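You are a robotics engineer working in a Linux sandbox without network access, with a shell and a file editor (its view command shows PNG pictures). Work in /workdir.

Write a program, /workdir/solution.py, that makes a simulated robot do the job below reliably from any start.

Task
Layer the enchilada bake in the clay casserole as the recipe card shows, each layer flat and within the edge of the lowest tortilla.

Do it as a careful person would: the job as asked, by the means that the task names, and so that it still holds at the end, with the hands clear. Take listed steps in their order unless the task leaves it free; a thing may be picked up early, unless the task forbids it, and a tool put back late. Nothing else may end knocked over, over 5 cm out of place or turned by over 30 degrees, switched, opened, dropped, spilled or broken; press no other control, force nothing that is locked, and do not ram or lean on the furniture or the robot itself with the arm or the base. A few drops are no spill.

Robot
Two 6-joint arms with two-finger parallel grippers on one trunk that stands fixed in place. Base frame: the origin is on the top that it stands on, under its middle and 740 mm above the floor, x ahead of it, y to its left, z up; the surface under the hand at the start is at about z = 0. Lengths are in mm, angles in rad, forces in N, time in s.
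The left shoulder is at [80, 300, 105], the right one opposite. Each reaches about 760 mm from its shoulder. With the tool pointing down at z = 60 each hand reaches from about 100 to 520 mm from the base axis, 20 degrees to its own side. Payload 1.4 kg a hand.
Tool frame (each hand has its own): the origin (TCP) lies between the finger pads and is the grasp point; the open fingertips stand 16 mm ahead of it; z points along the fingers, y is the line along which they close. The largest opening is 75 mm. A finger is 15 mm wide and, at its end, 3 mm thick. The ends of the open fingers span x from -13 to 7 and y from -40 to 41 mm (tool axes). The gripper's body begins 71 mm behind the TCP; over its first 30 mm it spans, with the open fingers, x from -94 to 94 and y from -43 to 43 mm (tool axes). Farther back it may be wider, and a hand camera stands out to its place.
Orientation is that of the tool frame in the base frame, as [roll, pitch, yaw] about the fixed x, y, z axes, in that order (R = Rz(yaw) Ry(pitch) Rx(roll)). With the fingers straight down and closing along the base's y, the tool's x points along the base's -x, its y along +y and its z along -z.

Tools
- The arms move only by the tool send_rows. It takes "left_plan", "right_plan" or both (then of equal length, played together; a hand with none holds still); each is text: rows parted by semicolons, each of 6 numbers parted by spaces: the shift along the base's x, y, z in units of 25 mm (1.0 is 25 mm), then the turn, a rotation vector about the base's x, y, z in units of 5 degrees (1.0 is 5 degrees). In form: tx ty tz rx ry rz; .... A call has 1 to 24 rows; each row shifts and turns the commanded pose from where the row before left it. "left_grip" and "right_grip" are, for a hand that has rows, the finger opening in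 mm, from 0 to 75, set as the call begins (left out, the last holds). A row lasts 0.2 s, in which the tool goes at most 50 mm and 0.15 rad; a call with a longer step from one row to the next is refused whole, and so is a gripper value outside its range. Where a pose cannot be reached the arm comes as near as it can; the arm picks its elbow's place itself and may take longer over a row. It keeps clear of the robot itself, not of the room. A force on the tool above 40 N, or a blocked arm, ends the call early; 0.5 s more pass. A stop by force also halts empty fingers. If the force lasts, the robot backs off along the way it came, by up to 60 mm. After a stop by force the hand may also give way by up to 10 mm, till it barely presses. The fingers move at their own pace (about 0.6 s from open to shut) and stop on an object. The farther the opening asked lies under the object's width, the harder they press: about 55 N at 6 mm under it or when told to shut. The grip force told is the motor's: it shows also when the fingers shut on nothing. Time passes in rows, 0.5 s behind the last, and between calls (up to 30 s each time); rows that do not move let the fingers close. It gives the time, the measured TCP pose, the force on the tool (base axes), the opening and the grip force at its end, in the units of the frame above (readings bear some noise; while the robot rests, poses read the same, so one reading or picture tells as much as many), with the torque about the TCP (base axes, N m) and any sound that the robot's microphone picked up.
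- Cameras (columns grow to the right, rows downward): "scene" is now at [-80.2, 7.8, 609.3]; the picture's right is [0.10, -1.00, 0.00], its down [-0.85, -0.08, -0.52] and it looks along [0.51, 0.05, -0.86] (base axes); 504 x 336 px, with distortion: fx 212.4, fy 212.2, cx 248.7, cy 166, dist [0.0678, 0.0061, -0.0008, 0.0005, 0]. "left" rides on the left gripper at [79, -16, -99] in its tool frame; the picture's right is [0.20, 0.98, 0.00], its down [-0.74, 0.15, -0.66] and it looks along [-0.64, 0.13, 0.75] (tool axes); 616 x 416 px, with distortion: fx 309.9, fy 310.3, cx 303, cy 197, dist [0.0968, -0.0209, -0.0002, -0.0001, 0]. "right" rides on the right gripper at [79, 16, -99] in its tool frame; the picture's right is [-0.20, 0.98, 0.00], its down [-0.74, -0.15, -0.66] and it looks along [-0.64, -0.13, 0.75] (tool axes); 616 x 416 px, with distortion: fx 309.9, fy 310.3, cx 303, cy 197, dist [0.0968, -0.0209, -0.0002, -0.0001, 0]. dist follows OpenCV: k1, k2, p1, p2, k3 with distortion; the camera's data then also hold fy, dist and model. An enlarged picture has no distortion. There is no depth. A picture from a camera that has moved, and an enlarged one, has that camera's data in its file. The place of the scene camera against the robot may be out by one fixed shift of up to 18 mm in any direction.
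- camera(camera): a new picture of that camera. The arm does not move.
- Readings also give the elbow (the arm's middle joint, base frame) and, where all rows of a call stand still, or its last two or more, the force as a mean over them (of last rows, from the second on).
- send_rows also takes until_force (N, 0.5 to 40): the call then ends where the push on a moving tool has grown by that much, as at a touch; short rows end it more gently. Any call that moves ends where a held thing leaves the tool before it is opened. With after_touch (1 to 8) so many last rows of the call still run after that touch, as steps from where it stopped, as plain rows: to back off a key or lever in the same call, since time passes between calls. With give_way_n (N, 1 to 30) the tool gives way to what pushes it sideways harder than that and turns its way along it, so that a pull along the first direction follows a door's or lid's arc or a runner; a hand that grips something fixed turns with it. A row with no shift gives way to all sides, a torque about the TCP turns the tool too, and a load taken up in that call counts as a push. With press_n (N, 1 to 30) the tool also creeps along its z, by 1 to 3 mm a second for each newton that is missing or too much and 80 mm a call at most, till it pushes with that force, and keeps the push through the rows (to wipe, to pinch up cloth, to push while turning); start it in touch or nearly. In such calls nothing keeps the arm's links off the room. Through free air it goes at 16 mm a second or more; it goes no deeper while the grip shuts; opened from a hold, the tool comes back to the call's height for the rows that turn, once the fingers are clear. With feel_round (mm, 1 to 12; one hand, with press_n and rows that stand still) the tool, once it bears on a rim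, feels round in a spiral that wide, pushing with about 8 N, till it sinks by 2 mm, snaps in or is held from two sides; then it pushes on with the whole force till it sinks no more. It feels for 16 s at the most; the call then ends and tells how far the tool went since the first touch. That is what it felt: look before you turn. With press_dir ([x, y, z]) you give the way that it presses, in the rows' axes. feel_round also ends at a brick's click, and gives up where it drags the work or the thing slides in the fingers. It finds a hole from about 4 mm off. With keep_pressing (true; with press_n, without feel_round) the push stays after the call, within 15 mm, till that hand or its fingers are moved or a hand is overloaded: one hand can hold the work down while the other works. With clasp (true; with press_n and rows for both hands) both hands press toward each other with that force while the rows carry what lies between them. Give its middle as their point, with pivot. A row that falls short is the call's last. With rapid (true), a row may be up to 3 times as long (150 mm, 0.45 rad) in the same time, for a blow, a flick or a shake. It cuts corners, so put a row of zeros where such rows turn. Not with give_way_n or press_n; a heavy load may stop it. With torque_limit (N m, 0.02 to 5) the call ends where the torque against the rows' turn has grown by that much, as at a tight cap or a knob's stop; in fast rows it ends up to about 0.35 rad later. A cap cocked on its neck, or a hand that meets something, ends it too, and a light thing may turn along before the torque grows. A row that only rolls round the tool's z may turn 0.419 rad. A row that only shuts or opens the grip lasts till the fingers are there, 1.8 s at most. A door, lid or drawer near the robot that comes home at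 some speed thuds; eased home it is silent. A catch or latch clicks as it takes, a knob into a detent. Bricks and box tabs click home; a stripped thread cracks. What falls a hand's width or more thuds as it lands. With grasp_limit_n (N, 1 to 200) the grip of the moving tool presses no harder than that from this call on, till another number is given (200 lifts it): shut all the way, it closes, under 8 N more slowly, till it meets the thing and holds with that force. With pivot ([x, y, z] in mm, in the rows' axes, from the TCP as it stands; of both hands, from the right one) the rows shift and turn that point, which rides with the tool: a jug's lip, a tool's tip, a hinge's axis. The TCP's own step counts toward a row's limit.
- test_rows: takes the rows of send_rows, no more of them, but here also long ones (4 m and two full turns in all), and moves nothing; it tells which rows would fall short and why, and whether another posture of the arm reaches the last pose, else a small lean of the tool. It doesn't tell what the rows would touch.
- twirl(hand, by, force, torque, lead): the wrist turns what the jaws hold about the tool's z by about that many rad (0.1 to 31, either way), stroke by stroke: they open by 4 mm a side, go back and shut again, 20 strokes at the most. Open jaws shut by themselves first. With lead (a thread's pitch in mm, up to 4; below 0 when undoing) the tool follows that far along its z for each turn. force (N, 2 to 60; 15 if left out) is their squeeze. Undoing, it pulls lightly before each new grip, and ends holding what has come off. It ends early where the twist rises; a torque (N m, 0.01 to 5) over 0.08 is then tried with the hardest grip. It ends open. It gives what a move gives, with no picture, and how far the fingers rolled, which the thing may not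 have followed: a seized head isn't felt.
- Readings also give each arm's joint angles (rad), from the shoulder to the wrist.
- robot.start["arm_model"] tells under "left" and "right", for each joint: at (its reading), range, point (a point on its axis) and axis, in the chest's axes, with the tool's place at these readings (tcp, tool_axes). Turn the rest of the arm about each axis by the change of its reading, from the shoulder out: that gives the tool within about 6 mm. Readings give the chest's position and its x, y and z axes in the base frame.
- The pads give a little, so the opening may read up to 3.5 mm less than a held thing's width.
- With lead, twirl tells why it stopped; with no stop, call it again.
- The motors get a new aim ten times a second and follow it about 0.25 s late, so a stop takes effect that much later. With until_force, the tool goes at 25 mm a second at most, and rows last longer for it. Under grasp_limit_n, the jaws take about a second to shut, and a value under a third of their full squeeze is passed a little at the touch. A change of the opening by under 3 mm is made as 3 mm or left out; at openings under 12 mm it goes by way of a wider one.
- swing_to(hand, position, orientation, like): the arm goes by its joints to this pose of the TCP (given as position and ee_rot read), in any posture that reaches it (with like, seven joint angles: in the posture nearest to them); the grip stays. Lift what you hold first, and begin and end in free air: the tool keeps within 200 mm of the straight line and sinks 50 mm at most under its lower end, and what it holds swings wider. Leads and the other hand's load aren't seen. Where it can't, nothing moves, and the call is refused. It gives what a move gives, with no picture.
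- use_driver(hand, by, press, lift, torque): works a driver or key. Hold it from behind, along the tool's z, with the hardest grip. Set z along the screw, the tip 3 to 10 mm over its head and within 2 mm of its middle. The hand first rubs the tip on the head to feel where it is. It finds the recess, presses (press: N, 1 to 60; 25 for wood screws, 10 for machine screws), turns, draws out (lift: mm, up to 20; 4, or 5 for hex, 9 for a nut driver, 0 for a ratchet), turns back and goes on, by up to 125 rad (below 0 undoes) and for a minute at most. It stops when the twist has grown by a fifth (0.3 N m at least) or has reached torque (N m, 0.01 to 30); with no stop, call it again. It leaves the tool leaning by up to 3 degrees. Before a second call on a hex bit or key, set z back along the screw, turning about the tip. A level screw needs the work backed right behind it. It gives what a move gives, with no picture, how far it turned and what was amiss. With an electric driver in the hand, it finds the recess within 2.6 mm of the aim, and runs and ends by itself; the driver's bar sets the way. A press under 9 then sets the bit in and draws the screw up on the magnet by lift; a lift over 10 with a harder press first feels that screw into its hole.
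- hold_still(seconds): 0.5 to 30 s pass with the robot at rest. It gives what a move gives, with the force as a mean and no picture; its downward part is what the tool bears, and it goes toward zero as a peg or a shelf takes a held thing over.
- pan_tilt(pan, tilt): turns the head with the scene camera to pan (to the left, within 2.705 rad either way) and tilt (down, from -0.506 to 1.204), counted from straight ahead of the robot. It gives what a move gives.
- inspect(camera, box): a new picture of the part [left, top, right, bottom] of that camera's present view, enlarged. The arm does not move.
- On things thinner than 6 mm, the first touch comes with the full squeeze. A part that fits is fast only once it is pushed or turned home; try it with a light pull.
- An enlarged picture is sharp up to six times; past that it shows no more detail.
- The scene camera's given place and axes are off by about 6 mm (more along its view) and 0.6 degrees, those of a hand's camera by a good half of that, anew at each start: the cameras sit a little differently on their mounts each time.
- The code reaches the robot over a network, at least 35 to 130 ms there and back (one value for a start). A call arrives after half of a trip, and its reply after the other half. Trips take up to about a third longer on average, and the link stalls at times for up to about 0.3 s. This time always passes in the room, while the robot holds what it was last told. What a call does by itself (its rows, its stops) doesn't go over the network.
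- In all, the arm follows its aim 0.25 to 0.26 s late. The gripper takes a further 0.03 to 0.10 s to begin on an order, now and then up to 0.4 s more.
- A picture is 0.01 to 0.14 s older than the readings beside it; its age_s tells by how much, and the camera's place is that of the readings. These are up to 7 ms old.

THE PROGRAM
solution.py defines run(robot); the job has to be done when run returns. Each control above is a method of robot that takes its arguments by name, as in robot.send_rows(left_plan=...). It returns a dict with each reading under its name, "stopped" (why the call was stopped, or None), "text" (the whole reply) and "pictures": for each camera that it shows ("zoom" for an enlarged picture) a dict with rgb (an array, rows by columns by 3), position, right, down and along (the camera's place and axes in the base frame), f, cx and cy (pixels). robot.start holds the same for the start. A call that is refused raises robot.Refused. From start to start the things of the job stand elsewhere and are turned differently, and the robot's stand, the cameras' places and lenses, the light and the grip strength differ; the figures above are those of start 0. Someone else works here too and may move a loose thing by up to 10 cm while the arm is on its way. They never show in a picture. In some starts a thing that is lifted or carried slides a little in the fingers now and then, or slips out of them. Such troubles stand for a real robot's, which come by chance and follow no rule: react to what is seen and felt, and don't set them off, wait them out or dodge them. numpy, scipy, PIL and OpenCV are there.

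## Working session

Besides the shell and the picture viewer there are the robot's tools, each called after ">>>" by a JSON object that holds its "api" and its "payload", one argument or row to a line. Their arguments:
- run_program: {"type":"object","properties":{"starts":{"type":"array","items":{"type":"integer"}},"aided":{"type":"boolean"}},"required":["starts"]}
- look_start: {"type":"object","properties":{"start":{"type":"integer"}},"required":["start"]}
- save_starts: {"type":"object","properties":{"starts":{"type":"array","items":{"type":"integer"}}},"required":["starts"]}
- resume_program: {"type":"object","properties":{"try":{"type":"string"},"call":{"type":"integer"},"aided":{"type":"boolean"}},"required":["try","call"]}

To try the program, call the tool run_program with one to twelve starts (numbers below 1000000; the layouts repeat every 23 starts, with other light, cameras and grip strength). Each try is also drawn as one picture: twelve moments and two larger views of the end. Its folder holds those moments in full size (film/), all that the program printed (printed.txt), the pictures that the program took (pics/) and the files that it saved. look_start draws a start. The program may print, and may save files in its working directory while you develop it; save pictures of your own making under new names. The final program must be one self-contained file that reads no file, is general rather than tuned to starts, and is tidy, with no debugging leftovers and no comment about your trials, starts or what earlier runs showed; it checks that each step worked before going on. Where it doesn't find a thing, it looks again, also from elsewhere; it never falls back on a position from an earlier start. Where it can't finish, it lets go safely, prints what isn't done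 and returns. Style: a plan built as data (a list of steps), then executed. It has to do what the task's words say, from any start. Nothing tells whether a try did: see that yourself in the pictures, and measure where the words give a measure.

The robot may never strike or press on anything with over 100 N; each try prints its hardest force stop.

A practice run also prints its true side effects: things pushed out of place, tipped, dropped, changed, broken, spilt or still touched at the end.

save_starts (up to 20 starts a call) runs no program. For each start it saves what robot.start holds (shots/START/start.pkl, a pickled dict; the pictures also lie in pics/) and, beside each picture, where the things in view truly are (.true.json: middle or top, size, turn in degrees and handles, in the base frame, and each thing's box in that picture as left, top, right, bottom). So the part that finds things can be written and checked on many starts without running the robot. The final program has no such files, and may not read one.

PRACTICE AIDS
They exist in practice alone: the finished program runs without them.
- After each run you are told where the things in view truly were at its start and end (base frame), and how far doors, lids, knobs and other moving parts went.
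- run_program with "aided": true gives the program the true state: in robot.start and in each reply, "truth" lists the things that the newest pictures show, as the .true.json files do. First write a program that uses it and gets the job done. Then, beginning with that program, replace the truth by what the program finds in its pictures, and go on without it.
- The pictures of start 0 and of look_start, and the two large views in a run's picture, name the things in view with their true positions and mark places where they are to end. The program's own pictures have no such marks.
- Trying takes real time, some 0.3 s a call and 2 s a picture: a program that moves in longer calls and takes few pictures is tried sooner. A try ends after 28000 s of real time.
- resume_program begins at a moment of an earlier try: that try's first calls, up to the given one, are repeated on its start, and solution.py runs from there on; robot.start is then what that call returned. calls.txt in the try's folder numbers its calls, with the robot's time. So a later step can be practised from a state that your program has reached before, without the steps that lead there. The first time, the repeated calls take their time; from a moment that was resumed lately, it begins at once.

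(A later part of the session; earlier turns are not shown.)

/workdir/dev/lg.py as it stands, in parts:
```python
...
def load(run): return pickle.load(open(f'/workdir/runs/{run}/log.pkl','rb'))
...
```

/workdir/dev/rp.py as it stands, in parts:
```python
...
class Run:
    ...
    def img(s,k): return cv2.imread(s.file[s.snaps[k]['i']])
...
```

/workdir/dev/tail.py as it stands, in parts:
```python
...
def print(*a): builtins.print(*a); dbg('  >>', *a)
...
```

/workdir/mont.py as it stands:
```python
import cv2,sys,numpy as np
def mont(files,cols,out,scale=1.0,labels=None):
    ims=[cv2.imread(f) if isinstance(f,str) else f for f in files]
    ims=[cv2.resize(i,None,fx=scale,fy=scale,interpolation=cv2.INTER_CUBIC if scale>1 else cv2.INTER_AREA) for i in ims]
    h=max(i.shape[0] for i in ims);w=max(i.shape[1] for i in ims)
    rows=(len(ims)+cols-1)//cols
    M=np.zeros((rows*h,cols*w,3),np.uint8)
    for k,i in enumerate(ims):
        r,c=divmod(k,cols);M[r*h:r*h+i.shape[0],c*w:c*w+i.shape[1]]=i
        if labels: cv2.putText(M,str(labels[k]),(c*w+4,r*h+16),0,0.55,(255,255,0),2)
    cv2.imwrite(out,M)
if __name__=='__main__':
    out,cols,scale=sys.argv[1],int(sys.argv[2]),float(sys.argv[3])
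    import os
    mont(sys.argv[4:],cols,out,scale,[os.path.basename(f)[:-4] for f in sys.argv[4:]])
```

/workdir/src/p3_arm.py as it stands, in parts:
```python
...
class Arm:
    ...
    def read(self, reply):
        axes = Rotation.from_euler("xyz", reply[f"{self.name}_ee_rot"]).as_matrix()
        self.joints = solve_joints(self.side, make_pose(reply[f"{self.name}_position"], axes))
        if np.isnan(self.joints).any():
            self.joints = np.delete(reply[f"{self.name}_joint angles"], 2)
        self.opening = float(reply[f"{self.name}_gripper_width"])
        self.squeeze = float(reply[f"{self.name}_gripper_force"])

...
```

>>> {"api": "run_program", "payload": {
  "starts": [0,8,13,19,21],
  "aided": true
}}

```text
start 0: the program ran to its end; ended at 1955 s after 941 calls; force stops 0; side effects: none; picture: runs/029_start0/film.png
truly, at the start (base frame, mm): sauced tortilla middle [258.0, 362.0, 19.0], its own corners [[303.0, 310.0, 18.0], [311.0, 406.0, 19.0], [214.0, 415.0, 19.0], [206.0, 317.0, 19.0]], 100% lying open; sauced tortilla middle [273.0, 527.0, 19.0], its own corners [[338.0, 505.0, 19.0], [295.0, 592.0, 19.0], [207.0, 550.0, 19.0], [250.0, 461.0, 19.0]], 100% lying open; sauced tortilla middle [413.0, 432.0, 19.0], its own corners [[481.0, 447.0, 19.0], [399.0, 499.0, 19.0], [347.0, 418.0, 19.0], [428.0, 364.0, 19.0]], 100% lying open; cheese slice middle [282.0, -118.0, 19.0], its own corners [[313.0, -165.0, 19.0], [328.0, -87.0, 19.0], [251.0, -72.0, 19.0], [235.0, -150.0, 19.0]], 100% lying open; cheese slice middle [256.0, -248.0, 19.0], its own corners [[303.0, -278.0, 19.0], [285.0, -201.0, 19.0], [208.0, -218.0, 19.0], [225.0, -296.0, 19.0]], 100% lying open; cheese slice middle [230.0, -377.0, 19.0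], its own corners [[286.0, -385.0, 19.0], [238.0, -323.0, 19.0], [175.0, -369.0, 19.0], [221.0, -433.0, 19.0]], 100% lying open; mushroom slice middle [544.0, -336.0, 13.0], turned 103.0 degrees; mushroom slice middle [414.0, -219.0, 13.0], turned -90.0 degrees; mushroom slice middle [414.0, -299.0, 13.0], turned -83.0 degrees; onion slice middle [511.0, -141.0, 13.0], turned -139.0 degrees; onion slice middle [596.0, -124.0, 5.0], turned 88.0 degrees; onion slice middle [498.0, -63.0, 5.0], turned -70.0 degrees; jalapeno ring middle [436.0, -59.0, 5.0], turned 172.0 degrees; jalapeno ring middle [622.0, -341.0, 5.0], turned 172.0 degrees; jalapeno ring middle [487.0, -208.0, 13.0], turned -179.0 degrees; clay casserole middle [352.0, 129.0, 22.0], turned -96.0 degrees
truly, at the end (base frame, mm): sauced tortilla middle [351.0, 122.0, 8.0], its own corners [[333.0, 188.0, 8.0], [285.0, 103.0, 8.0], [370.0, 55.0, 8.0], [418.0, 140.0, 8.0]], 100% lying open; sauced tortilla middle [273.0, 527.0, 19.0], its own corners [[338.0, 505.0, 19.0], [295.0, 592.0, 19.0], [207.0, 550.0, 19.0], [250.0, 461.0, 19.0]], 100% lying open; sauced tortilla middle [413.0, 432.0, 19.0], its own corners [[481.0, 447.0, 19.0], [399.0, 499.0, 19.0], [347.0, 418.0, 19.0], [428.0, 364.0, 19.0]], 100% lying open; cheese slice middle [350.0, 120.0, 10.0], its own corners [[296.0, 107.0, 10.0], [363.0, 66.0, 10.0], [405.0, 133.0, 10.0], [337.0, 175.0, 10.0]], 100% lying open; cheese slice middle [256.0, -248.0, 19.0], its own corners [[303.0, -278.0, 19.0], [285.0, -201.0, 19.0], [208.0, -218.0, 19.0], [225.0, -296.0, 19.0]], 100% lying open; cheese slice middle [230.0, -377.0, 19.0], its own corners [[286.0, -385.0, 19.0], [238.0, -323.0, 19.0], [175.0, -369.0, 19.0], [221.0, -433.0, 19.0]],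 100% lying open; mushroom slice middle [447.0, 183.0, 5.0], turned -106.0 degrees; mushroom slice middle [333.0, 98.0, 16.0], turned -37.0 degrees; mushroom slice middle [337.0, 156.0, 16.0], turned -25.0 degrees; onion slice middle [509.0, -140.0, 13.0], turned -139.0 degrees; onion slice middle [596.0, -124.0, 5.0], turned 88.0 degrees; onion slice middle [498.0, -63.0, 5.0], turned -70.0 degrees; jalapeno ring middle [436.0, -59.0, 5.0], turned 172.0 degrees; jalapeno ring middle [622.0, -341.0, 5.0], turned 172.0 degrees; jalapeno ring middle [485.0, -206.0, 13.0], turned -180.0 degrees; clay casserole middle [354.0, 127.0, 22.0], turned -96.0 degrees
layer 3, mushroom slice 1 of 3: the fingers missed the mushroom slice
layer 3, mushroom slice 1 of 3: forced
layer 3, mushroom slice 2 of 3: forced
layer 3, mushroom slice 3 of 3: the mushroom slice is not where it was
layer 3, mushroom slice 3 of 3: the mushroom slice has slipped from the fingers
layer 3, mushroom slice 3 of 3: the mushroom slice is not where it was
layer 3, mushroom slice 3 of 3: the mushroom slice has slipped from the fingers
layer 3, mushroom slice 3 of 3: the mushroom slice is not where it was
layer 3, mushroom slice 3 of 3: the mushroom slice is not where it was
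layer 3, mushroom slice 3 of 3: no mushroom slice is to be seen
layer 3, mushroom slice 3 of 3: no mushroom slice is to be seen
layer 3, mushroom slice 3 of 3: the left arm fell short
layer 3, mushroom slice 3 of 3: the mushroom slice has been moved
layer 3, mushroom slice 3 of 3: the mushroom slice has slipped from the fingers
layer 3, mushroom slice 3 of 3: the mushroom slice is not where it was
Not done: layer 3, mushroom slice 3 of 3; check layer 3; layer 4, tortilla 1 of 1; check layer 4; layer 5, cheese slice 1 of 1; check layer 5; layer 6, onion slice 1 of 3; layer 6, onion slice 2 of 3; layer 6, onion slice 3 of 3; check layer 6

start 8: the program ran to its end; ended at 655 s after 351 calls; force stops 0; side effects: none; picture: runs/029_start8/film.png
truly, at the start (base frame, mm): sauced tortilla middle [271.0, 275.0, 19.0], its own corners [[316.0, 224.0, 18.0], [323.0, 321.0, 19.0], [225.0, 328.0, 19.0], [219.0, 230.0, 19.0]], 100% lying open; sauced tortilla middle [282.0, 441.0, 19.0], its own corners [[348.0, 420.0, 19.0], [303.0, 506.0, 19.0], [216.0, 462.0, 19.0], [261.0, 375.0, 19.0]], 100% lying open; sauced tortilla middle [424.0, 348.0, 19.0], its own corners [[492.0, 364.0, 19.0], [409.0, 414.0, 19.0], [358.0, 333.0, 19.0], [440.0, 280.0, 19.0]], 100% lying open; cheese slice middle [278.0, -163.0, 19.0], its own corners [[314.0, -205.0, 19.0], [320.0, -127.0, 19.0], [241.0, -121.0, 19.0], [235.0, -200.0, 19.0]], 100% lying open; cheese slice middle [268.0, -295.0, 19.0], its own corners [[319.0, -318.0, 19.0], [292.0, -245.0, 19.0], [217.0, -271.0, 19.0], [244.0, -346.0, 19.0]], 100% lying open; cheese slice middle [259.0, -426.0, 19.0], its own corners [[316.0, -427.0, 19.0], [260.0, -371.0, 19.0], [204.0, -425.0, 19.0], [258.0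, -483.0, 19.0]], 100% lying open; mushroom slice middle [416.0, -196.0, 12.0], turned 31.0 degrees; mushroom slice middle [421.0, -133.0, 5.0], turned 75.0 degrees; mushroom slice middle [579.0, -499.0, 5.0], turned 47.0 degrees; onion slice middle [635.0, -268.0, 5.0], turned -114.0 degrees; onion slice middle [417.0, -419.0, 13.0], turned 112.0 degrees; onion slice middle [564.0, -304.0, 11.0], turned -142.0 degrees; jalapeno ring middle [494.0, -301.0, 13.0], turned -13.0 degrees; jalapeno ring middle [453.0, -500.0, 5.0], turned -6.0 degrees; clay casserole middle [343.0, 31.0, 22.0], turned -91.0 degrees; square slatted rack middle [350.0, 353.0, 9.0], turned -94.0 degrees
truly, at the end (base frame, mm): sauced tortilla middle [344.0, 29.0, 8.0], its own corners [[329.0, 96.0, 8.0], [276.0, 15.0, 8.0], [358.0, -39.0, 8.0], [411.0, 43.0, 8.0]], 100% lying open; sauced tortilla middle [282.0, 441.0, 19.0], its own corners [[348.0, 420.0, 19.0], [303.0, 506.0, 19.0], [216.0, 462.0, 19.0], [261.0, 375.0, 19.0]], 100% lying open; sauced tortilla middle [424.0, 348.0, 19.0], its own corners [[492.0, 364.0, 19.0], [409.0, 414.0, 19.0], [358.0, 333.0, 19.0], [440.0, 280.0, 19.0]], 100% lying open; cheese slice middle [342.0, 29.0, 10.0], its own corners [[397.0, 18.0, 10.0], [352.0, 83.0, 10.0], [287.0, 39.0, 11.0], [331.0, -27.0, 10.0]], 100% lying open; cheese slice middle [270.0, -294.0, 19.0], its own corners [[320.0, -318.0, 19.0], [293.0, -244.0, 19.0], [219.0, -270.0, 19.0], [245.0, -345.0, 19.0]], 100% lying open; cheese slice middle [259.0, -426.0, 19.0], its own corners [[316.0, -427.0, 19.0], [261.0, -371.0, 19.0], [204.0, -424.0, 19.0], [258.0, -483.0, 19.0]], 100% lying open; mushroom slice middle [322.0, 5.0, 16.0], turned -4.0 degrees; mushroom slice middle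 [332.0, 61.0, 16.0], turned 68.0 degrees; mushroom slice middle [416.0, -65.0, 5.0], turned -85.0 degrees; onion slice middle [635.0, -268.0, 5.0], turned -114.0 degrees; onion slice middle [417.0, -419.0, 13.0], turned 112.0 degrees; onion slice middle [565.0, -304.0, 11.0], turned -142.0 degrees; jalapeno ring middle [624.0, -424.0, 5.0], turned 122.0 degrees; jalapeno ring middle [494.0, -301.0, 13.0], turned -14.0 degrees; jalapeno ring middle [453.0, -500.0, 5.0], turned -6.0 degrees; clay casserole middle [343.0, 31.0, 22.0], turned -91.0 degrees
layer 3, mushroom slice 1 of 3: forced
layer 3, mushroom slice 1 of 3: forced
layer 3, mushroom slice 2 of 3: forced
layer 3, mushroom slice 3 of 3: the mushroom slice has been moved
layer 3, mushroom slice 3 of 3: the mushroom slice has been moved
layer 3, mushroom slice 3 of 3: the mushroom slice has been moved
layer 3, mushroom slice 3 of 3: the mushroom slice has been moved
layer 3, mushroom slice 3 of 3: the mushroom slice has been moved
layer 3, mushroom slice 3 of 3: there is no room to tip a slice over
layer 3, mushroom slice 3 of 3: the mushroom slice has been moved
layer 3, mushroom slice 3 of 3: the mushroom slice is not where it was
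layer 3, mushroom slice 3 of 3: the mushroom slice has been moved
layer 3, mushroom slice 3 of 3: the mushroom slice has been moved
layer 3, mushroom slice 3 of 3: the mushroom slice has been moved
layer 3, mushroom slice 3 of 3: the mushroom slice has been moved
Not done: layer 3, mushroom slice 3 of 3; check layer 3; layer 4, tortilla 1 of 1; check layer 4; layer 5, cheese slice 1 of 1; check layer 5; layer 6, onion slice 1 of 3; layer 6, onion slice 2 of 3; layer 6, onion slice 3 of 3; check layer 6

start 13: the program ran to its end; ended at 892 s after 517 calls; force stops 0; side effects: none; picture: runs/029_start13/film.png
truly, at the start (base frame, mm): sauced tortilla middle [218.0, 320.0, 19.0], its own corners [[266.0, 271.0, 18.0], [267.0, 368.0, 19.0], [170.0, 370.0, 19.0], [169.0, 272.0, 19.0]], 100% lying open; sauced tortilla middle [220.0, 486.0, 19.0], its own corners [[287.0, 469.0, 19.0], [238.0, 552.0, 19.0], [153.0, 504.0, 19.0], [203.0, 419.0, 19.0]], 100% lying open; sauced tortilla middle [367.0, 401.0, 19.0], its own corners [[435.0, 421.0, 19.0], [348.0, 466.0, 19.0], [302.0, 382.0, 19.0], [387.0, 334.0, 19.0]], 100% lying open; cheese slice middle [265.0, -87.0, 19.0], its own corners [[301.0, -130.0, 19.0], [308.0, -52.0, 19.0], [229.0, -44.0, 19.0], [222.0, -123.0, 19.0]], 100% lying open; cheese slice middle [241.0, -350.0, 19.0], its own corners [[298.0, -353.0, 19.0], [243.0, -295.0, 19.0], [186.0, -348.0, 19.0], [239.0, -407.0, 19.0]], 100% lying open; mushroom slice middle [448.0, -404.0, 5.0], turned -105.0 degrees; mushroom slice middle [414.0, -147.0, 13.0], turned 170.0 degrees; mushroom slice middle [637.0, -171.0, 5.0], turned 121.0 degrees; onion slice middle [576.0, -398.0, 5.0], turned 33.0 degrees; onion slice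 middle [461.0, 37.0, 5.0], turned -143.0 degrees; onion slice middle [450.0, -275.0, 13.0], turned 152.0 degrees; jalapeno ring middle [505.0, -223.0, 13.0], turned 14.0 degrees; jalapeno ring middle [677.0, -282.0, 5.0], turned 18.0 degrees; jalapeno ring middle [529.0, -337.0, 13.0], turned -104.0 degrees; clay casserole middle [318.0, 118.0, 22.0], turned -90.0 degrees; filling board middle [471.0, -219.0, 4.0], turned -90.0 degrees
truly, at the end (base frame, mm): sauced tortilla middle [318.0, 122.0, 8.0], its own corners [[307.0, 190.0, 8.0], [251.0, 111.0, 8.0], [330.0, 54.0, 8.0], [387.0, 134.0, 8.0]], 100% lying open; sauced tortilla middle [220.0, 486.0, 19.0], its own corners [[287.0, 469.0, 19.0], [238.0, 552.0, 19.0], [153.0, 504.0, 19.0], [203.0, 419.0, 19.0]], 100% lying open; sauced tortilla middle [317.0, 120.0, 19.0], its own corners [[384.0, 101.0, 20.0], [334.0, 184.0, 10.0], [253.0, 139.0, 13.0], [298.0, 53.0, 20.0]], 100% lying open; cheese slice middle [311.0, 119.0, 23.0], its own corners [[279.0, 74.0, 22.0], [356.0, 88.0, 24.0], [343.0, 165.0, 20.0], [265.0, 152.0, 23.0]], 100% lying open; cheese slice middle [241.0, -350.0, 19.0], its own corners [[298.0, -353.0, 19.0], [243.0, -295.0, 19.0], [186.0, -348.0, 19.0], [239.0, -407.0, 19.0]], 100% lying open; onion slice middle [347.0, 120.0, 30.0], turned 76.0 degrees; onion slice middle [299.0, 145.0, 31.0], turned -154.0 degrees; onion slice middle [296.0, 92.0, 30.0], turned -40.0 degrees; jalapeno ring middle [505.0, -224.0, 13.0], turned 14.0 degrees; jalapeno ring middle [677.0, -282.0, 5.0], turned 18.0 degrees; jalapeno ring middle [529.0, -337.0, 13.0], turned -104.0 degrees; clay casserole middle [318.0, 118.0, 22.0], turned -90.0 degrees; square slatted rack middle [293.0, 402.0, 9.0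], turned -91.0 degrees; long slatted rack middle [253.0, -219.0, 9.0], turned -95.0 degrees; filling board middle [471.0, -219.0, 4.0], turned -90.0 degrees
layer 3, mushroom slice 1 of 3: forced
layer 3, mushroom slice 1 of 3: forced
layer 3, mushroom slice 2 of 3: forced
layer 3, mushroom slice 3 of 3: the mushroom slice has been moved
layer 3, mushroom slice 3 of 3: forced
layer 6, onion slice 1 of 3: forced
layer 6, onion slice 2 of 3: forced
layer 6, onion slice 2 of 3: forced
The bake is layered.

start 19: the program ran to its end; ended at 3001 s after 1344 calls; force stops 0; side effects: bake mushroom broken; picture: runs/029_start19/film.png
truly, at the start (base frame, mm): sauced tortilla middle [225.0, 250.0, 19.0], its own corners [[267.0, 197.0, 18.0], [279.0, 293.0, 19.0], [182.0, 305.0, 19.0], [170.0, 208.0, 19.0]], 100% lying open; sauced tortilla middle [244.0, 415.0, 19.0], its own corners [[308.0, 391.0, 19.0], [268.0, 479.0, 19.0], [179.0, 440.0, 19.0], [219.0, 350.0, 19.0]], 100% lying open; sauced tortilla middle [381.0, 316.0, 19.0], its own corners [[450.0, 328.0, 19.0], [369.0, 383.0, 19.0], [315.0, 303.0, 19.0], [394.0, 247.0, 19.0]], 100% lying open; cheese slice middle [265.0, -200.0, 19.0], its own corners [[300.0, -244.0, 19.0], [308.0, -165.0, 19.0], [230.0, -156.0, 19.0], [221.0, -236.0, 19.0]], 100% lying open; cheese slice middle [251.0, -332.0, 19.0], its own corners [[300.0, -357.0, 19.0], [276.0, -282.0, 19.0], [201.0, -306.0, 19.0], [225.0, -382.0, 19.0]], 100% lying open; cheese slice middle [237.0, -463.0, 19.0], its own corners [[293.0, -466.0, 19.0], [240.0, -408.0, 19.0], [181.0, -460.0, 19.0], [233.0, -519.0, 19.0]], 100% lying open; mushroom slice middle [443.0, -221.0, 13.0], turned -2.0 degrees; mushroom slice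 middle [386.0, -123.0, 5.0], turned -92.0 degrees; mushroom slice middle [414.0, -399.0, 13.0], turned -83.0 degrees; onion slice middle [492.0, -2.0, 5.0], turned 117.0 degrees; onion slice middle [406.0, -496.0, 5.0], turned 128.0 degrees; onion slice middle [474.0, -359.0, 13.0], turned 112.0 degrees; jalapeno ring middle [522.0, -353.0, 13.0], turned 84.0 degrees; jalapeno ring middle [660.0, -354.0, 5.0], turned -146.0 degrees; jalapeno ring middle [628.0, -463.0, 5.0], turned -7.0 degrees; clay casserole middle [336.0, 25.0, 22.0], turned -93.0 degrees
truly, at the end (base frame, mm): sauced tortilla middle [335.0, 25.0, 8.0], its own corners [[344.0, 93.0, 8.0], [267.0, 35.0, 8.0], [325.0, -43.0, 8.0], [403.0, 15.0, 8.0]], 100% lying open; sauced tortilla middle [244.0, 415.0, 19.0], its own corners [[308.0, 391.0, 19.0], [268.0, 479.0, 19.0], [179.0, 440.0, 19.0], [219.0, 350.0, 19.0]], 100% lying open; sauced tortilla middle [381.0, 316.0, 19.0], its own corners [[450.0, 328.0, 19.0], [369.0, 383.0, 19.0], [315.0, 303.0, 19.0], [394.0, 247.0, 19.0]], 100% lying open; cheese slice middle [265.0, -200.0, 19.0], its own corners [[300.0, -244.0, 19.0], [308.0, -165.0, 19.0], [230.0, -156.0, 19.0], [221.0, -236.0, 19.0]], 100% lying open; cheese slice middle [251.0, -332.0, 19.0], its own corners [[300.0, -357.0, 19.0], [276.0, -282.0, 19.0], [201.0, -306.0, 19.0], [225.0, -382.0, 19.0]], 100% lying open; cheese slice middle [339.0, 24.0, 10.0], its own corners [[373.0, 70.0, 10.0], [295.0, 58.0, 11.0], [306.0, -20.0, 10.0], [384.0, -10.0, 10.0]], 100% lying open; mushroom slice middle [435.0, -226.0, 13.0], turned 3.0 degrees; mushroom slice middle [376.0, -5.0, 16.0], turned -131.0 degrees; mushroom slice middle [318.0, 0.0, 16.0], turned -42.0 degrees; onion slice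 middle [492.0, -2.0, 5.0], turned 117.0 degrees; onion slice middle [406.0, -496.0, 5.0], turned 128.0 degrees; onion slice middle [474.0, -360.0, 13.0], turned 112.0 degrees; jalapeno ring middle [522.0, -353.0, 13.0], turned 84.0 degrees; jalapeno ring middle [660.0, -354.0, 5.0], turned -146.0 degrees; jalapeno ring middle [628.0, -463.0, 5.0], turned -7.0 degrees; clay casserole middle [336.0, 25.0, 22.0], turned -93.0 degrees
layer 3, mushroom slice 1 of 3: forced
layer 3, mushroom slice 2 of 3: stopped in row 4 (right hand): the held thing left the tool; the commanded pose is now the measured one
layer 3, mushroom slice 2 of 3: forced
layer 3, mushroom slice 3 of 3: no mushroom slice is to be seen
layer 3, mushroom slice 3 of 3: no mushroom slice is to be seen
layer 3, mushroom slice 3 of 3: no mushroom slice is to be seen
layer 3, mushroom slice 3 of 3: no mushroom slice is to be seen
layer 3, mushroom slice 3 of 3: no mushroom slice is to be seen
layer 3, mushroom slice 3 of 3: no mushroom slice is to be seen
layer 3, mushroom slice 3 of 3: no mushroom slice is to be seen
layer 3, mushroom slice 3 of 3: no mushroom slice is to be seen
layer 3, mushroom slice 3 of 3: the right arm fell short

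start 21: the program ran to its end; ended at 3007 s after 1397 calls; force stops 0; side effects: none; picture: runs/029_start21/film.png
truly, at the start (base frame, mm): sauced tortilla middle [228.0, 367.0, 19.0], its own corners [[272.0, 314.0, 18.0], [281.0, 411.0, 19.0], [184.0, 421.0, 19.0], [175.0, 323.0, 19.0]], 100% lying open; sauced tortilla middle [244.0, 532.0, 19.0], its own corners [[309.0, 510.0, 19.0], [267.0, 597.0, 19.0], [179.0, 556.0, 19.0], [221.0, 467.0, 19.0]], 100% lying open; sauced tortilla middle [383.0, 436.0, 19.0], its own corners [[452.0, 450.0, 19.0], [370.0, 502.0, 19.0], [317.0, 422.0, 19.0], [397.0, 367.0, 19.0]], 100% lying open; cheese slice middle [252.0, -102.0, 19.0], its own corners [[289.0, -143.0, 19.0], [293.0, -64.0, 19.0], [214.0, -61.0, 19.0], [210.0, -140.0, 19.0]], 100% lying open; cheese slice middle [246.0, -234.0, 19.0], its own corners [[297.0, -256.0, 19.0], [268.0, -183.0, 19.0], [194.0, -211.0, 19.0], [223.0, -286.0, 19.0]], 100% lying open; cheese slice middle [240.0, -366.0, 19.0], its own corners [[297.0, -365.0, 19.0], [239.0, -311.0, 19.0], [185.0, -366.0, 19.0], [240.0, -423.0, 19.0]], 100% lying open; mushroom slice middle [640.0, -195.0, 5.0], turned 178.0 degrees; mushroom slice middle [512.0, -325.0, 13.0], turned 76.0 degrees; mushroom slice middle [399.0, -347.0, 11.0], turned 21.0 degrees; onion slice middle [474.0, 43.0, 5.0], turned 121.0 degrees; onion slice middle [439.0, -39.0, 5.0], turned -127.0 degrees; jalapeno ring middle [651.0, -321.0, 5.0], turned -174.0 degrees; jalapeno ring middle [617.0, -138.0, 5.0], turned -49.0 degrees; jalapeno ring middle [470.0, -205.0, 13.0], turned 152.0 degrees; clay casserole middle [295.0, 123.0, 22.0], turned -99.0 degrees; filling board middle [471.0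, -219.0, 4.0], turned -90.0 degrees
truly, at the end (base frame, mm): sauced tortilla middle [296.0, 127.0, 8.0], its own corners [[281.0, 194.0, 9.0], [230.0, 112.0, 8.0], [312.0, 59.0, 8.0], [364.0, 143.0, 8.0]], 100% lying open; sauced tortilla middle [244.0, 532.0, 19.0], its own corners [[309.0, 510.0, 19.0], [267.0, 597.0, 19.0], [179.0, 556.0, 19.0], [221.0, 467.0, 19.0]], 100% lying open; sauced tortilla middle [383.0, 436.0, 19.0], its own corners [[452.0, 449.0, 19.0], [370.0, 502.0, 19.0], [317.0, 422.0, 19.0], [397.0, 367.0, 19.0]], 100% lying open; cheese slice middle [295.0, 127.0, 10.0], its own corners [[244.0, 104.0, 10.0], [317.0, 76.0, 10.0], [346.0, 149.0, 10.0], [272.0, 178.0, 13.0]], 100% lying open; cheese slice middle [245.0, -234.0, 19.0], its own corners [[296.0, -256.0, 19.0], [267.0, -183.0, 19.0], [194.0, -211.0, 19.0], [223.0, -286.0, 19.0]], 100% lying open; cheese slice middle [240.0, -366.0, 19.0], its own corners [[296.0, -365.0, 19.0], [239.0, -310.0, 19.0], [184.0, -366.0, 19.0], [240.0, -422.0, 19.0]], 100% lying open; mushroom slice middle [327.0, 128.0, 16.0], turned -118.0 degrees; mushroom slice middle [330.0, 68.0, 25.0], turned -156.0 degrees; mushroom slice middle [279.0, 97.0, 16.0], turned 113.0 degrees; onion slice middle [535.0, -423.0, 5.0], turned 21.0 degrees; onion slice middle [474.0, 43.0, 5.0], turned 121.0 degrees; onion slice middle [439.0, -39.0, 5.0], turned -127.0 degrees; jalapeno ring middle [651.0, -321.0, 5.0], turned -174.0 degrees; jalapeno ring middle [617.0, -138.0, 5.0], turned -49.0 degrees; jalapeno ring middle [470.0, -205.0, 13.0], turned 152.0 degrees; clay casserole middle [295.0, 123.0, 22.0], turned -99.0 degrees
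layer 3, mushroom slice 1 of 3: forced
layer 3, mushroom slice 1 of 3: forced
layer 3, mushroom slice 2 of 3: forced
layer 3, mushroom slice 3 of 3: no mushroom slice is to be seen
layer 3, mushroom slice 3 of 3: no mushroom slice is to be seen
layer 3, mushroom slice 3 of 3: no mushroom slice is to be seen
layer 3, mushroom slice 3 of 3: no mushroom slice is to be seen
layer 3, mushroom slice 3 of 3: no mushroom slice is to be seen
layer 3, mushroom slice 3 of 3: no mushroom slice is to be seen
layer 3, mushroom slice 3 of 3: no mushroom slice is to be seen
layer 3, mushroom slice 3 of 3: no mushroom slice is to be seen
layer 3, mushroom slice 3 of 3: no mushroom slice is to be seen
layer 3, mushroom slice 3 of 3: no mushroom slice is to be seen
layer 3, mushroom slice 3 of 3: no mushroom slice is to be seen
```

```bash
cd /workdir; cat tmp/lumps.txt | cut -c1-150 | tail -12; for s in 0 8; do echo "#### $s"; sed -n '/layer 3, mushroom slice 1/,$p' runs/029_start$s/dbg.txt | grep -v -E "grip 1[0-9] |card " | cut -c1-150 | head -75; done
```

```text
026_start17 71 search [0.23999999463558197, 0.019999999552965164] (array([ 628.7, -113.7,    0. ]), 93) []
026_start17 84 search [0.25999999046325684, 0.03999999910593033] (array([ 31.3, 260.6,   8. ]), 84) []
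026_start17 86 search [0.1599999964237213, 0.019999999552965164] (array([363.5, 296.6,   0. ]), 93) []
026_start17 88 search [0.18000000715255737, 0.05000000074505806] (array([215.1, -14.2,   0. ]), 170) []
026_start17 93 search [0.3700000047683716, 0.029999999329447746] (array([-39.6, -26.3,   8. ]), 90) []
026_start17 98 search [0.20999999344348907, 0.019999999552965164] (array([ 323. , -137.6,    0. ]), -159) []
026_start17 122 take_topping [0.3100000023841858, 0.029999999329447746] (array([ 328.6, -273.4,    0. ]), 180) []
026_start22 42 take_topping [0.1599999964237213, 0.03999999910593033] (array([478.2, 246.4,   0. ]), 152) []
023_start1 87 take_topping [0.15000000596046448, 0.019999999552965164] (array([ 566.4, -241.9,    0. ]), -177) []
023_start10 93 take_topping [0.2800000011920929, 0.029999999329447746] (array([453.4, 249.2,   0. ]), 162) []
023_start13 66 search [0.23000000417232513, 0.029999999329447746] (array([ 366.6, -304.4,    0. ]), 149) []
177 views 12 shown
#### 0
== layer 3, mushroom slice 1 of 3 t 204 cpu 24
   pinch right [413,-299,18] mu[-1,0,0] tilt [0,0] turn 89 hd 5 p 72 r 0 off [1.0,0.0,-7.3] w 56 clear [78]
   grip 0 -> 0.0 tip [412.3,-298.2,8.6] hd 6 p 72 32.4
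  >> layer 3, mushroom slice 1 of 3: the fingers missed the mushroom slice
   pinch right [413,-220,18] mu[-1,-1,0] tilt [0,0] turn 91 hd 355 p 72 r 0 off [1.0,0.0,-7.3] w 56 clear [78]
   grip 0 -> 32.0 tip [412.4,-219.1,8.2] hd -4 p 72 6.0
   held [-0.4,0.0,-9.8] 32.0
   DROP mushroom slice tip [329,97,44] from dish 37 twist 0
  >> layer 3, mushroom slice 1 of 3: forced
   grip 0 -> 0.0 tip [329.4,97.2,70.8] hd 54 p 72 37.8
   laid [-18,-26] views 4 strays 0
== layer 3, mushroom slice 2 of 3 t 265 cpu 31
   pinch right [542,-335,18] mu[-2,1,0] tilt [0,0] turn 17 hd 305 p 72 r 0 off [-0.4,0.5,-6.9] w 54 clear [49]
   grip 0 -> 33.3 tip [543.5,-334.7,6.8] hd -55 p 72 3.5
   held [1.0,0.5,-10.6] 29.2
   DROP mushroom slice tip [438,54,75] from dish 114 twist 0
  >> layer 3, mushroom slice 2 of 3: forced
   grip 0 -> 0.0 tip [404.9,103.4,80.2] hd 54 p 66 26.5
   laid [-18,-26] views 7 strays 0
   pinch right [497,-279,18] mu[1,-1,0] tilt [0,0] turn 89 hd 5 p 72 r 0 off [1.0,0.0,-7.0] w 56 clear [78]
   grip 0 -> 33.3 tip [497.7,-278.0,8.9] hd 6 p 72 3.8
   held [0.8,0.0,-8.4] 33.3
   grip 45 -> 45.2 tip [335.2,155.5,22.2] hd 66 p 67 0.0
== layer 3, mushroom slice 3 of 3 t 347 cpu 39
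  >> layer 3, mushroom slice 3 of 3: the mushroom slice is not where it was
   pinch right [437,57,10] mu[-2,1,0] tilt [0,0] turn 26 hd 50 p 72 r 0 off [1.0,0.2,-7.2] w 54 clear [3]
   grip 0 -> 37.7 tip [435.5,62.1,9.2] hd 53 p 71 3.0
   held [3.2,0.2,-0.8] 33.0
  >> layer 3, mushroom slice 3 of 3: the mushroom slice has slipped from the fingers
   grip 0 -> 0.0 tip [382.9,129.7,89.6] hd 67 p 63 8.5
   laid [-18,-26] [-14,30] views 12 strays 0
  >> layer 3, mushroom slice 3 of 3: the mushroom slice is not where it was
   lump 200 [439,46,0] 72 snap 65
   lump 200 [442,51,0] 84 snap 67
   pinch right [434,57,10] mu[-3,1,0] tilt [0,0] turn 33 hd 45 p 72 r 0 off [2.6,0.2,-7.2] w 54 clear [4]
   grip 0 -> 36.4 tip [433.9,62.8,9.3] hd 47 p 71 4.1
   held [4.0,0.2,-0.9] 31.6
  >> layer 3, mushroom slice 3 of 3: the mushroom slice has slipped from the fingers
   grip 0 -> 0.0 tip [385.0,130.5,91.6] hd 66 p 63 16.4
   laid [-18,-26] [-14,30] views 32 strays 0
   lump 200 [441,46,0] 85 snap 84
   lump 45 [442,48,0] 75 snap 85
   TIP [442,48,0]
   lump 45 [438,47,0] 60 snap 86
   TIP [438,47,0]
   lump 45 [438,46,0] 68 snap 88
   TIP [438,46,0]
  >> layer 3, mushroom slice 3 of 3: the mushroom slice is not where it was
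   lump 200 [465,87,0] 103 snap 93
   lump 45 [461,77,0] 114 snap 94
   TIP [461,77,0]
   lump 200 [456,69,0] 96 snap 95
   lump 200 [460,78,0] 120 snap 109
   lump 200 [456,72,0] 85 snap 112
  >> layer 3, mushroom slice 3 of 3: the mushroom slice is not where it was
   lump 200 [457,71,0] 93 snap 115
   lump 45 [458,75,0] 106 snap 116
   TIP [458,75,0]
   lump 200 [461,79,0] -139 snap 124
   lump 45 [460,79,0] 71 snap 125
   TIP [460,79,0]
   lump 45 [469,111,0] 115 snap 126
   TIP [469,111,0]
   lump 200 [471,128,0] 125 snap 130
   lump 45 [471,125,0] 134 snap 131
   TIP [471,125,0]
   lump 200 [282,254,0] 48 snap 136
  >> layer 3, mushroom slice 3 of 3: no mushroom slice is to be seen
   lump 200 [472,129,0] -157 snap 148
   lump 200 [546,321,0] -179 snap 155
   lump 200 [362,310,0] 92 snap 158
   lump 200 [352,-250,0] 157 snap 168
  >> layer 3, mushroom slice 3 of 3: no mushroom slice is to be seen
   lump 200 [472,119,0] 112 snap 176
   lump 200 [470,121,0] 122 snap 184
#### 8
== layer 3, mushroom slice 1 of 3 t 203 cpu 25
   pinch right [575,-500,10] mu[-4,-1,0] tilt [0,0] turn 82 hd 310 p 45 r 0 off [12.0,0.5,-5.0] w 56 clear [17]
   grip 0 -> 32.5 tip [583.3,-509.7,3.7] hd -50 p 45 4.3
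   held [12.8,0.5,-6.1] 32.8
   DROP mushroom slice tip [414,-39,76] from dish 98 twist 0
  >> layer 3, mushroom slice 1 of 3: forced
   grip 0 -> 0.0 tip [362.8,-2.5,131.3] hd 69 p 46 17.3
   TILTED mushr [415,-65,5] tilt 180 snap 37
   laid views 10 strays 0
   pinch right [414,-194,15] mu[-2,2,-2] tilt [-24,2] turn 59 hd 95 p 84 r 0 off [6.6,-0.5,-9.5] w 54 clear [59]
   grip 0 -> 31.9 tip [414.3,-187.0,3.2] hd 98 p 84 3.5
   held [11.1,-0.5,-5.5] 31.9
   DROP mushroom slice tip [330,13,83] from dish 24 twist 0
  >> layer 3, mushroom slice 1 of 3: forced
   grip 0 -> 0.0 tip [328.5,13.0,113.3] hd 55 p 60 36.7
   laid [-21,-24] views 13 strays 0
== layer 3, mushroom slice 2 of 3 t 311 cpu 44
   pinch right [421,-133,10] mu[0,0,0] tilt [0,0] turn 163 hd 55 p 72 r 0 off [-0.4,-0.5,-7.3] w 54 clear [34]
   grip 0 -> 30.0 tip [421.5,-133.5,2.5] hd 55 p 72 5.1
   held [-0.7,-0.5,-7.6] 30.0
   DROP mushroom slice tip [334,60,80] from dish 31 twist 0
  >> layer 3, mushroom slice 2 of 3: forced
   grip 0 -> 0.0 tip [335.0,60.3,103.7] hd 48 p 72 11.0
   laid [-21,-24] [-11,32] views 2 strays 0
== layer 3, mushroom slice 3 of 3 t 346 cpu 49
   pinch right [416,-64,10] mu[1,1,0] tilt [0,0] turn 29 hd 305 p 80 r 0 off [0.9,0.2,-8.0] w 54 clear [14]
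  >> layer 3, mushroom slice 3 of 3: the mushroom slice has been moved
   lump 200 [419,-72,0] -161 snap 54
   pinch left [419,-66,10] mu[4,-1,0] tilt [0,0] turn 29 hd 305 p 72 r 0 off [1.6,0.2,-7.3] w 54 clear [12]
  >> layer 3, mushroom slice 3 of 3: the mushroom slice has been moved
   pinch right [415,-64,10] mu[0,1,0] tilt [0,0] turn 29 hd 305 p 80 r 0 off [0.9,0.2,-7.7] w 54 clear [14]
  >> layer 3, mushroom slice 3 of 3: the mushroom slice has been moved
   pinch left [418,-66,10] mu[3,-1,0] tilt [0,0] turn 29 hd 305 p 72 r 0 off [1.6,0.2,-7.3] w 54 clear [11]
  >> layer 3, mushroom slice 3 of 3: the mushroom slice has been moved
   pinch right [416,-64,10] mu[1,1,0] tilt [0,0] turn 29 hd 305 p 80 r 0 off [0.9,0.2,-7.6] w 54 clear [14]
  >> layer 3, mushroom slice 3 of 3: the mushroom slice has been moved
   lump 200 [416,-74,0] 65 snap 67
   lump 45 [416,-76,0] 105 snap 69
   TIP [416,-76,0]
  >> layer 3, mushroom slice 3 of 3: there is no room to tip a slice over
   pinch right [416,-65,10] mu[1,0,0] tilt [0,0] turn 29 hd 305 p 76 r 0 off [1.2,0.2,-7.6] w 54 clear [12]
  >> layer 3, mushroom slice 3 of 3: the mushroom slice has been moved
  >> layer 3, mushroom slice 3 of 3: the mushroom slice is not where it was
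   pinch right [416,-64,10] mu[1,1,0] tilt [0,0] turn 29 hd 305 p 76 r 0 off [1.2,0.2,-7.6] w 54 clear [12]
  >> layer 3, mushroom slice 3 of 3: the mushroom slice has been moved
   lump 45 [426,-67,0] -148 snap 78
   TIP [426,-67,0]
   pinch left [419,-66,10] mu[3,-1,0] tilt [0,0] turn 29 hd 305 p 72 r 0 off [1.6,0.2,-7.3] w 54 clear [11]
  >> layer 3, mushroom slice 3 of 3: the mushroom slice has been moved
   pinch right [416,-64,10] mu[0,1,0] tilt [0,0] turn 29 hd 305 p 80 r 0 off [0.9,0.2,-7.9] w 54 clear [14]
  >> layer 3, mushroom slice 3 of 3: the mushroom slice has been moved
   pinch left [419,-67,10] mu[3,-2,0] tilt [0,0] turn 29 hd 305 p 72 r 0 off [1.6,0.2,-7.3] w 54 clear [12]
  >> layer 3, mushroom slice 3 of 3: the mushroom slice has been moved
== let go t 648 cpu 103
== take the hands away t 648 cpu 103
  >> Not done: layer 3, mushroom slice 3 of 3; check layer 3; layer 4, tortilla 1 of 1; check layer 4; layer 5, cheese slice 1 of 1; check layer 5; la
end 654.9 calls 351 pics 87 cpu 103
```

```bash
cd /workdir; for s in 19 21; do echo "#### $s"; sed -n '/layer 3, mushroom slice 1/,$p' runs/029_start$s/dbg.txt | grep -v -E "grip 1[0-9] |card " | cut -c1-150 | head -36; done; echo; echo '#### 13'; grep -E "DROP|TILT|lump|TIP|laid" runs/029_start13/dbg.txt | cut -c1-120
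cat > dev/snaps.py <<'EOF'
"""Montage of snaps: RUN:k,k,k ..."""
exec(open('/workdir/dev/rp.py').read())
T=[];L=[]
for a in sys.argv[3:]:
    n,ks=a.split(':'); r=Run(n)
    for k in ks.split(','): T.append(r.img(int(k))); L.append(n.split('start')[1]+':'+k)
mont(T,int(sys.argv[1]),'/workdir/tmp/z1.png',float(sys.argv[2]),L)
EOF
python3 - <<'EOF'
import pickle
for s in (0,8,19,21):
    S=pickle.load(open(f'/workdir/runs/029_start{s}/snaps.pkl','rb')); print(s,' '.join(f"{k}{x['h'][0]}:{x['fn'][1][:6] if x['fn'][0]=='view' else x['fn'][0][:6].upper()}" for k,x in enumerate(S) if 33<k<72))
EOF
```

```text
#### 19
== layer 3, mushroom slice 1 of 3 t 196 cpu 23
   pinch right [414,-398,18] mu[0,1,0] tilt [0,0] turn 89 hd 5 p 72 r 0 off [1.0,0.0,-7.3] w 56 clear [78]
   grip 0 -> 33.0 tip [414.1,-398.1,9.9] hd 4 p 72 4.0
   held [0.5,0.0,-8.1] 33.0
   DROP mushroom slice tip [318,-2,78] from dish 32 twist 0
  >> layer 3, mushroom slice 1 of 3: forced
   grip 0 -> 0.0 tip [315.3,-0.8,98.9] hd 49 p 73 13.9
   laid [-18,-26] views 3 strays 0
== layer 3, mushroom slice 2 of 3 t 239 cpu 29
   pinch right [443,-222,18] mu[0,-1,0] tilt [0,0] turn 5 hd 5 p 72 r 0 off [0.6,0.0,-7.3] w 53 clear [78]
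   grip 0 -> 29.7 tip [442.1,-220.9,10.5] hd 6 p 72 10.7
   !! 155 stopped in row 4 (right hand): the held thing left the tool; the commanded pose is now the measured one []
  >> layer 3, mushroom slice 2 of 3: stopped in row 4 (right hand): the held thing left the tool; the commanded pose is now the measured one
   grip 0 -> 0.0 tip [433.3,-224.2,102.6] hd 4 p 72 27.2
   laid [-18,-26] views 7 strays 0
   lump 200 [435,-226,8] 106 snap 45
   lump 45 [434,-226,8] 91 snap 46
   TIP [434,-226,8]
   lump 45 [436,-224,8] 109 snap 47
   TIP [436,-224,8]
   lump 45 [435,-223,8] 103 snap 48
   TIP [435,-223,8]
   pinch right [386,-124,10] mu[0,-1,0] tilt [0,0] turn 16 hd 100 p 72 r 0 off [0.1,0.2,-7.3] w 54 clear [29]
   grip 0 -> 29.7 tip [384.8,-124.3,2.1] hd 100 p 72 6.1
   held [-0.6,0.2,-8.3] 29.5
   DROP mushroom slice tip [374,-6,79] from dish 48 twist 0
  >> layer 3, mushroom slice 2 of 3: forced
   grip 0 -> 0.0 tip [368.5,19.5,129.6] hd 55 p 72 0.0
   laid [-18,-26] [39,-31] views 15 strays 0
== layer 3, mushroom slice 3 of 3 t 381 cpu 49
   lump 200 [434,-225,8] 113 snap 65
   lump 45 [433,-226,8] 101 snap 66
   TIP [433,-226,8]
   lump 45 [436,-224,8] 98 snap 67
   TIP [436,-224,8]
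   lump 45 [435,-223,8] 99 snap 68
#### 21
== layer 3, mushroom slice 1 of 3 t 206 cpu 24
   pinch right [399,-349,15] mu[0,-2,-1] tilt [-18,2] turn 71 hd 275 p 88 r 0 off [-4.4,0.8,-6.1] w 56 clear [29]
   grip 0 -> 33.3 tip [399.3,-343.8,7.9] hd -91 p 88 3.6
   held [-2.6,0.8,-6.4] 33.6
   DROP mushroom slice tip [382,-57,74] from dish 199 twist 0
  >> layer 3, mushroom slice 1 of 3: forced
   grip 0 -> 0.0 tip [350.1,-0.3,128.0] hd 67 p 75 9.7
   laid views 8 strays 0
   pinch right [512,-325,18] mu[0,0,0] tilt [0,0] turn 83 hd 335 p 72 r 0 off [-1.4,0.5,-7.3] w 56 clear [77]
   grip 0 -> 33.9 tip [509.5,-322.8,9.2] hd -24 p 72 9.0
   held [-2.9,0.5,-8.8] 32.3
   DROP mushroom slice tip [342,44,76] from dish 91 twist 0
  >> layer 3, mushroom slice 1 of 3: forced
   grip 0 -> 0.0 tip [300.0,77.7,128.1] hd 91 p 73 2.6
   TILTED mushr [330,68,25] tilt 90 snap 43
   laid views 15 strays 0
   pinch right [384,-52,10] mu[-2,-1,0] tilt [0,0] turn 91 hd 55 p 72 r 0 off [-1.0,0.0,-7.3] w 56 clear [48]
   grip 0 -> 34.2 tip [382.7,-53.6,2.6] hd 54 p 72 6.7
   held [-1.7,0.0,-7.4] 32.6
   grip 46 -> 45.8 tip [273.6,93.2,27.0] hd 23 p 72 0.1
== layer 3, mushroom slice 2 of 3 t 345 cpu 45
   pinch right [639,-192,10] mu[-1,3,0] tilt [0,0] turn 5 hd 5 p 60 r 0 off [3.6,0.0,-6.0] w 53 clear [34]
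   grip 0 -> 29.4 tip [641.7,-193.0,1.4] hd 4 p 60 8.7
   held [3.2,0.0,-8.3] 29.1
   DROP mushroom slice tip [408,-212,248] from dish 352 twist 53
   !! 249 None ['heard: thud']
  >> layer 3, mushroom slice 2 of 3: forced
   grip 0 -> 0.0 tip [409.3,-212.0,249.4] hd -37 p 35 29.5
   TILTED mushr [420,-230,13] tilt 180 snap 62
   laid [-16,-29] views 14 strays 0
   pinch right [419,-231,18] mu[-1,-1,0] tilt [0,0] turn 175 hd 55 p 72 r 0 off [-0.4,0.0,-7.3] w 53 clear [78]
   grip 0 -> 30.7 tip [417.6,-230.7,9.7] hd 56 p 72 3.2
   held [-1.2,0.0,-8.3] 30.7
   TILTED mushr [329,126,77] tilt 178 snap 71
   grip 43 -> 42.9 tip [323.2,122.4,22.4] hd 54 p 73 0.0
== layer 3, mushroom slice 3 of 3 t 467 cpu 70

#### 13
   laid [0,0] views 1 strays 0
   laid [0,0] views 1 strays 0
   DROP mushroom slice tip [435,-124,207] from dish 264 twist 48
   TILTED mushr [483,-137,13] tilt 180 snap 35
   laid views 8 strays 0
   DROP mushroom slice tip [349,109,54] from dish 31 twist 0
   laid [33,-4] views 11 strays 0
   TILTED mushr [297,144,79] tilt 179 snap 48
   DROP mushroom slice tip [299,140,19] from dish 32 twist 0
   TILTED mushr [297,145,16] tilt 180 snap 49
   laid [33,-4] [-17,27] views 2 strays 0
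   DROP mushroom slice tip [321,88,77] from dish 27 twist 0
   laid [33,-4] [-17,27] [-2,-33] views 17 strays 0
   laid [37,0] [-2,-33] [-17,27] views 1 strays 0
   laid [0,0] views 1 strays 0
   laid [0,0] views 1 strays 0
   DROP onion slice tip [437,-189,67] from dish 327 twist 0
   laid views 7 strays 0
   DROP onion slice tip [575,-368,47] from dish 549 twist 0
   laid [-15,29] views 7 strays 0
   DROP onion slice tip [548,-149,65] from dish 350 twist 0
   laid [-15,29] views 15 strays 0
   laid [-14,28] [34,4] [-19,-25] views 1 strays 0
0 34r:TAKE_T 35r:examin 36r:TAKE_T 37r:BRING 38r:find_d 39r:examin 40r:TAKE_T 41r:find_d 42r:find_d 43r:sight_ 44r:sight_ 45r:sight_ 46r:sight_ 47r:examin 48r:TAKE_T 49r:BRING 50r:search 51r:search 52r:search 53l:examin 54r:search 55r:examin 56r:TAKE_T 57r:find_d 58r:find_d 59r:sight_ 60r:sight_ 61r:sight_ 62r:sight_ 63r:search 64l:examin 65r:search 66r:examin 67l:search 68l:examin 69r:search 70r:search 71r:search
8 34r:search 35r:examin 36r:TAKE_T 37r:find_d 38r:find_d 39r:sight_ 40r:sight_ 41r:sight_ 42r:sight_ 43r:search 44r:examin 45r:TAKE_T 46r:BRING 47r:find_d 48r:examin 49r:TAKE_T 50r:BRING 51r:find_d 52r:examin 53r:TAKE_T 54r:search 55r:examin 56l:examin 57l:TAKE_T 58r:search 59r:examin 60r:TAKE_T 61r:search 62l:examin 63l:TAKE_T 64r:search 65r:examin 66r:TAKE_T 67r:search 68r:examin 69l:examin 70r:examin 71r:TAKE_T
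19 34r:TAKE_T 35r:BRING 36r:find_d 37r:examin 38r:TAKE_T 39r:find_d 40r:find_d 41r:sight_ 42r:sight_ 43r:sight_ 44r:sight_ 45r:search 46r:examin 47r:examin 48r:examin 49r:search 50r:search 51r:examin 52r:TAKE_T 53r:find_d 54r:search 55r:search 56r:search 57r:search 58r:search 59r:search 60r:search 61r:search 62l:search 63r:search 64l:search 65r:search 66r:examin 67r:examin 68r:examin 69r:search 70r:search 71r:search
21 34r:TAKE_T 35r:find_d 36r:find_d 37r:sight_ 38r:sight_ 39r:sight_ 40r:sight_ 41r:examin 42r:TAKE_T 43r:find_d 44r:find_d 45r:sight_ 46r:sight_ 47r:sight_ 48r:sight_ 49r:search 50r:examin 51r:TAKE_T 52r:BRING 53r:search 54r:search 55r:search 56r:search 57r:search 58r:search 59r:search 60r:examin 61r:TAKE_T 62r:find_d 63r:find_d 64r:sight_ 65r:sight_ 66r:sight_ 67r:sight_ 68r:search 69r:examin 70r:TAKE_T 71r:BRING
```

```bash
cd /workdir; python3 dev/snaps.py 4 0.56 029_start0:35,36,52,55,56,66 029_start8:52,53,55 029_start19:38,46,47 029_start21:43,44,45,48
```

```text
(no output)
```

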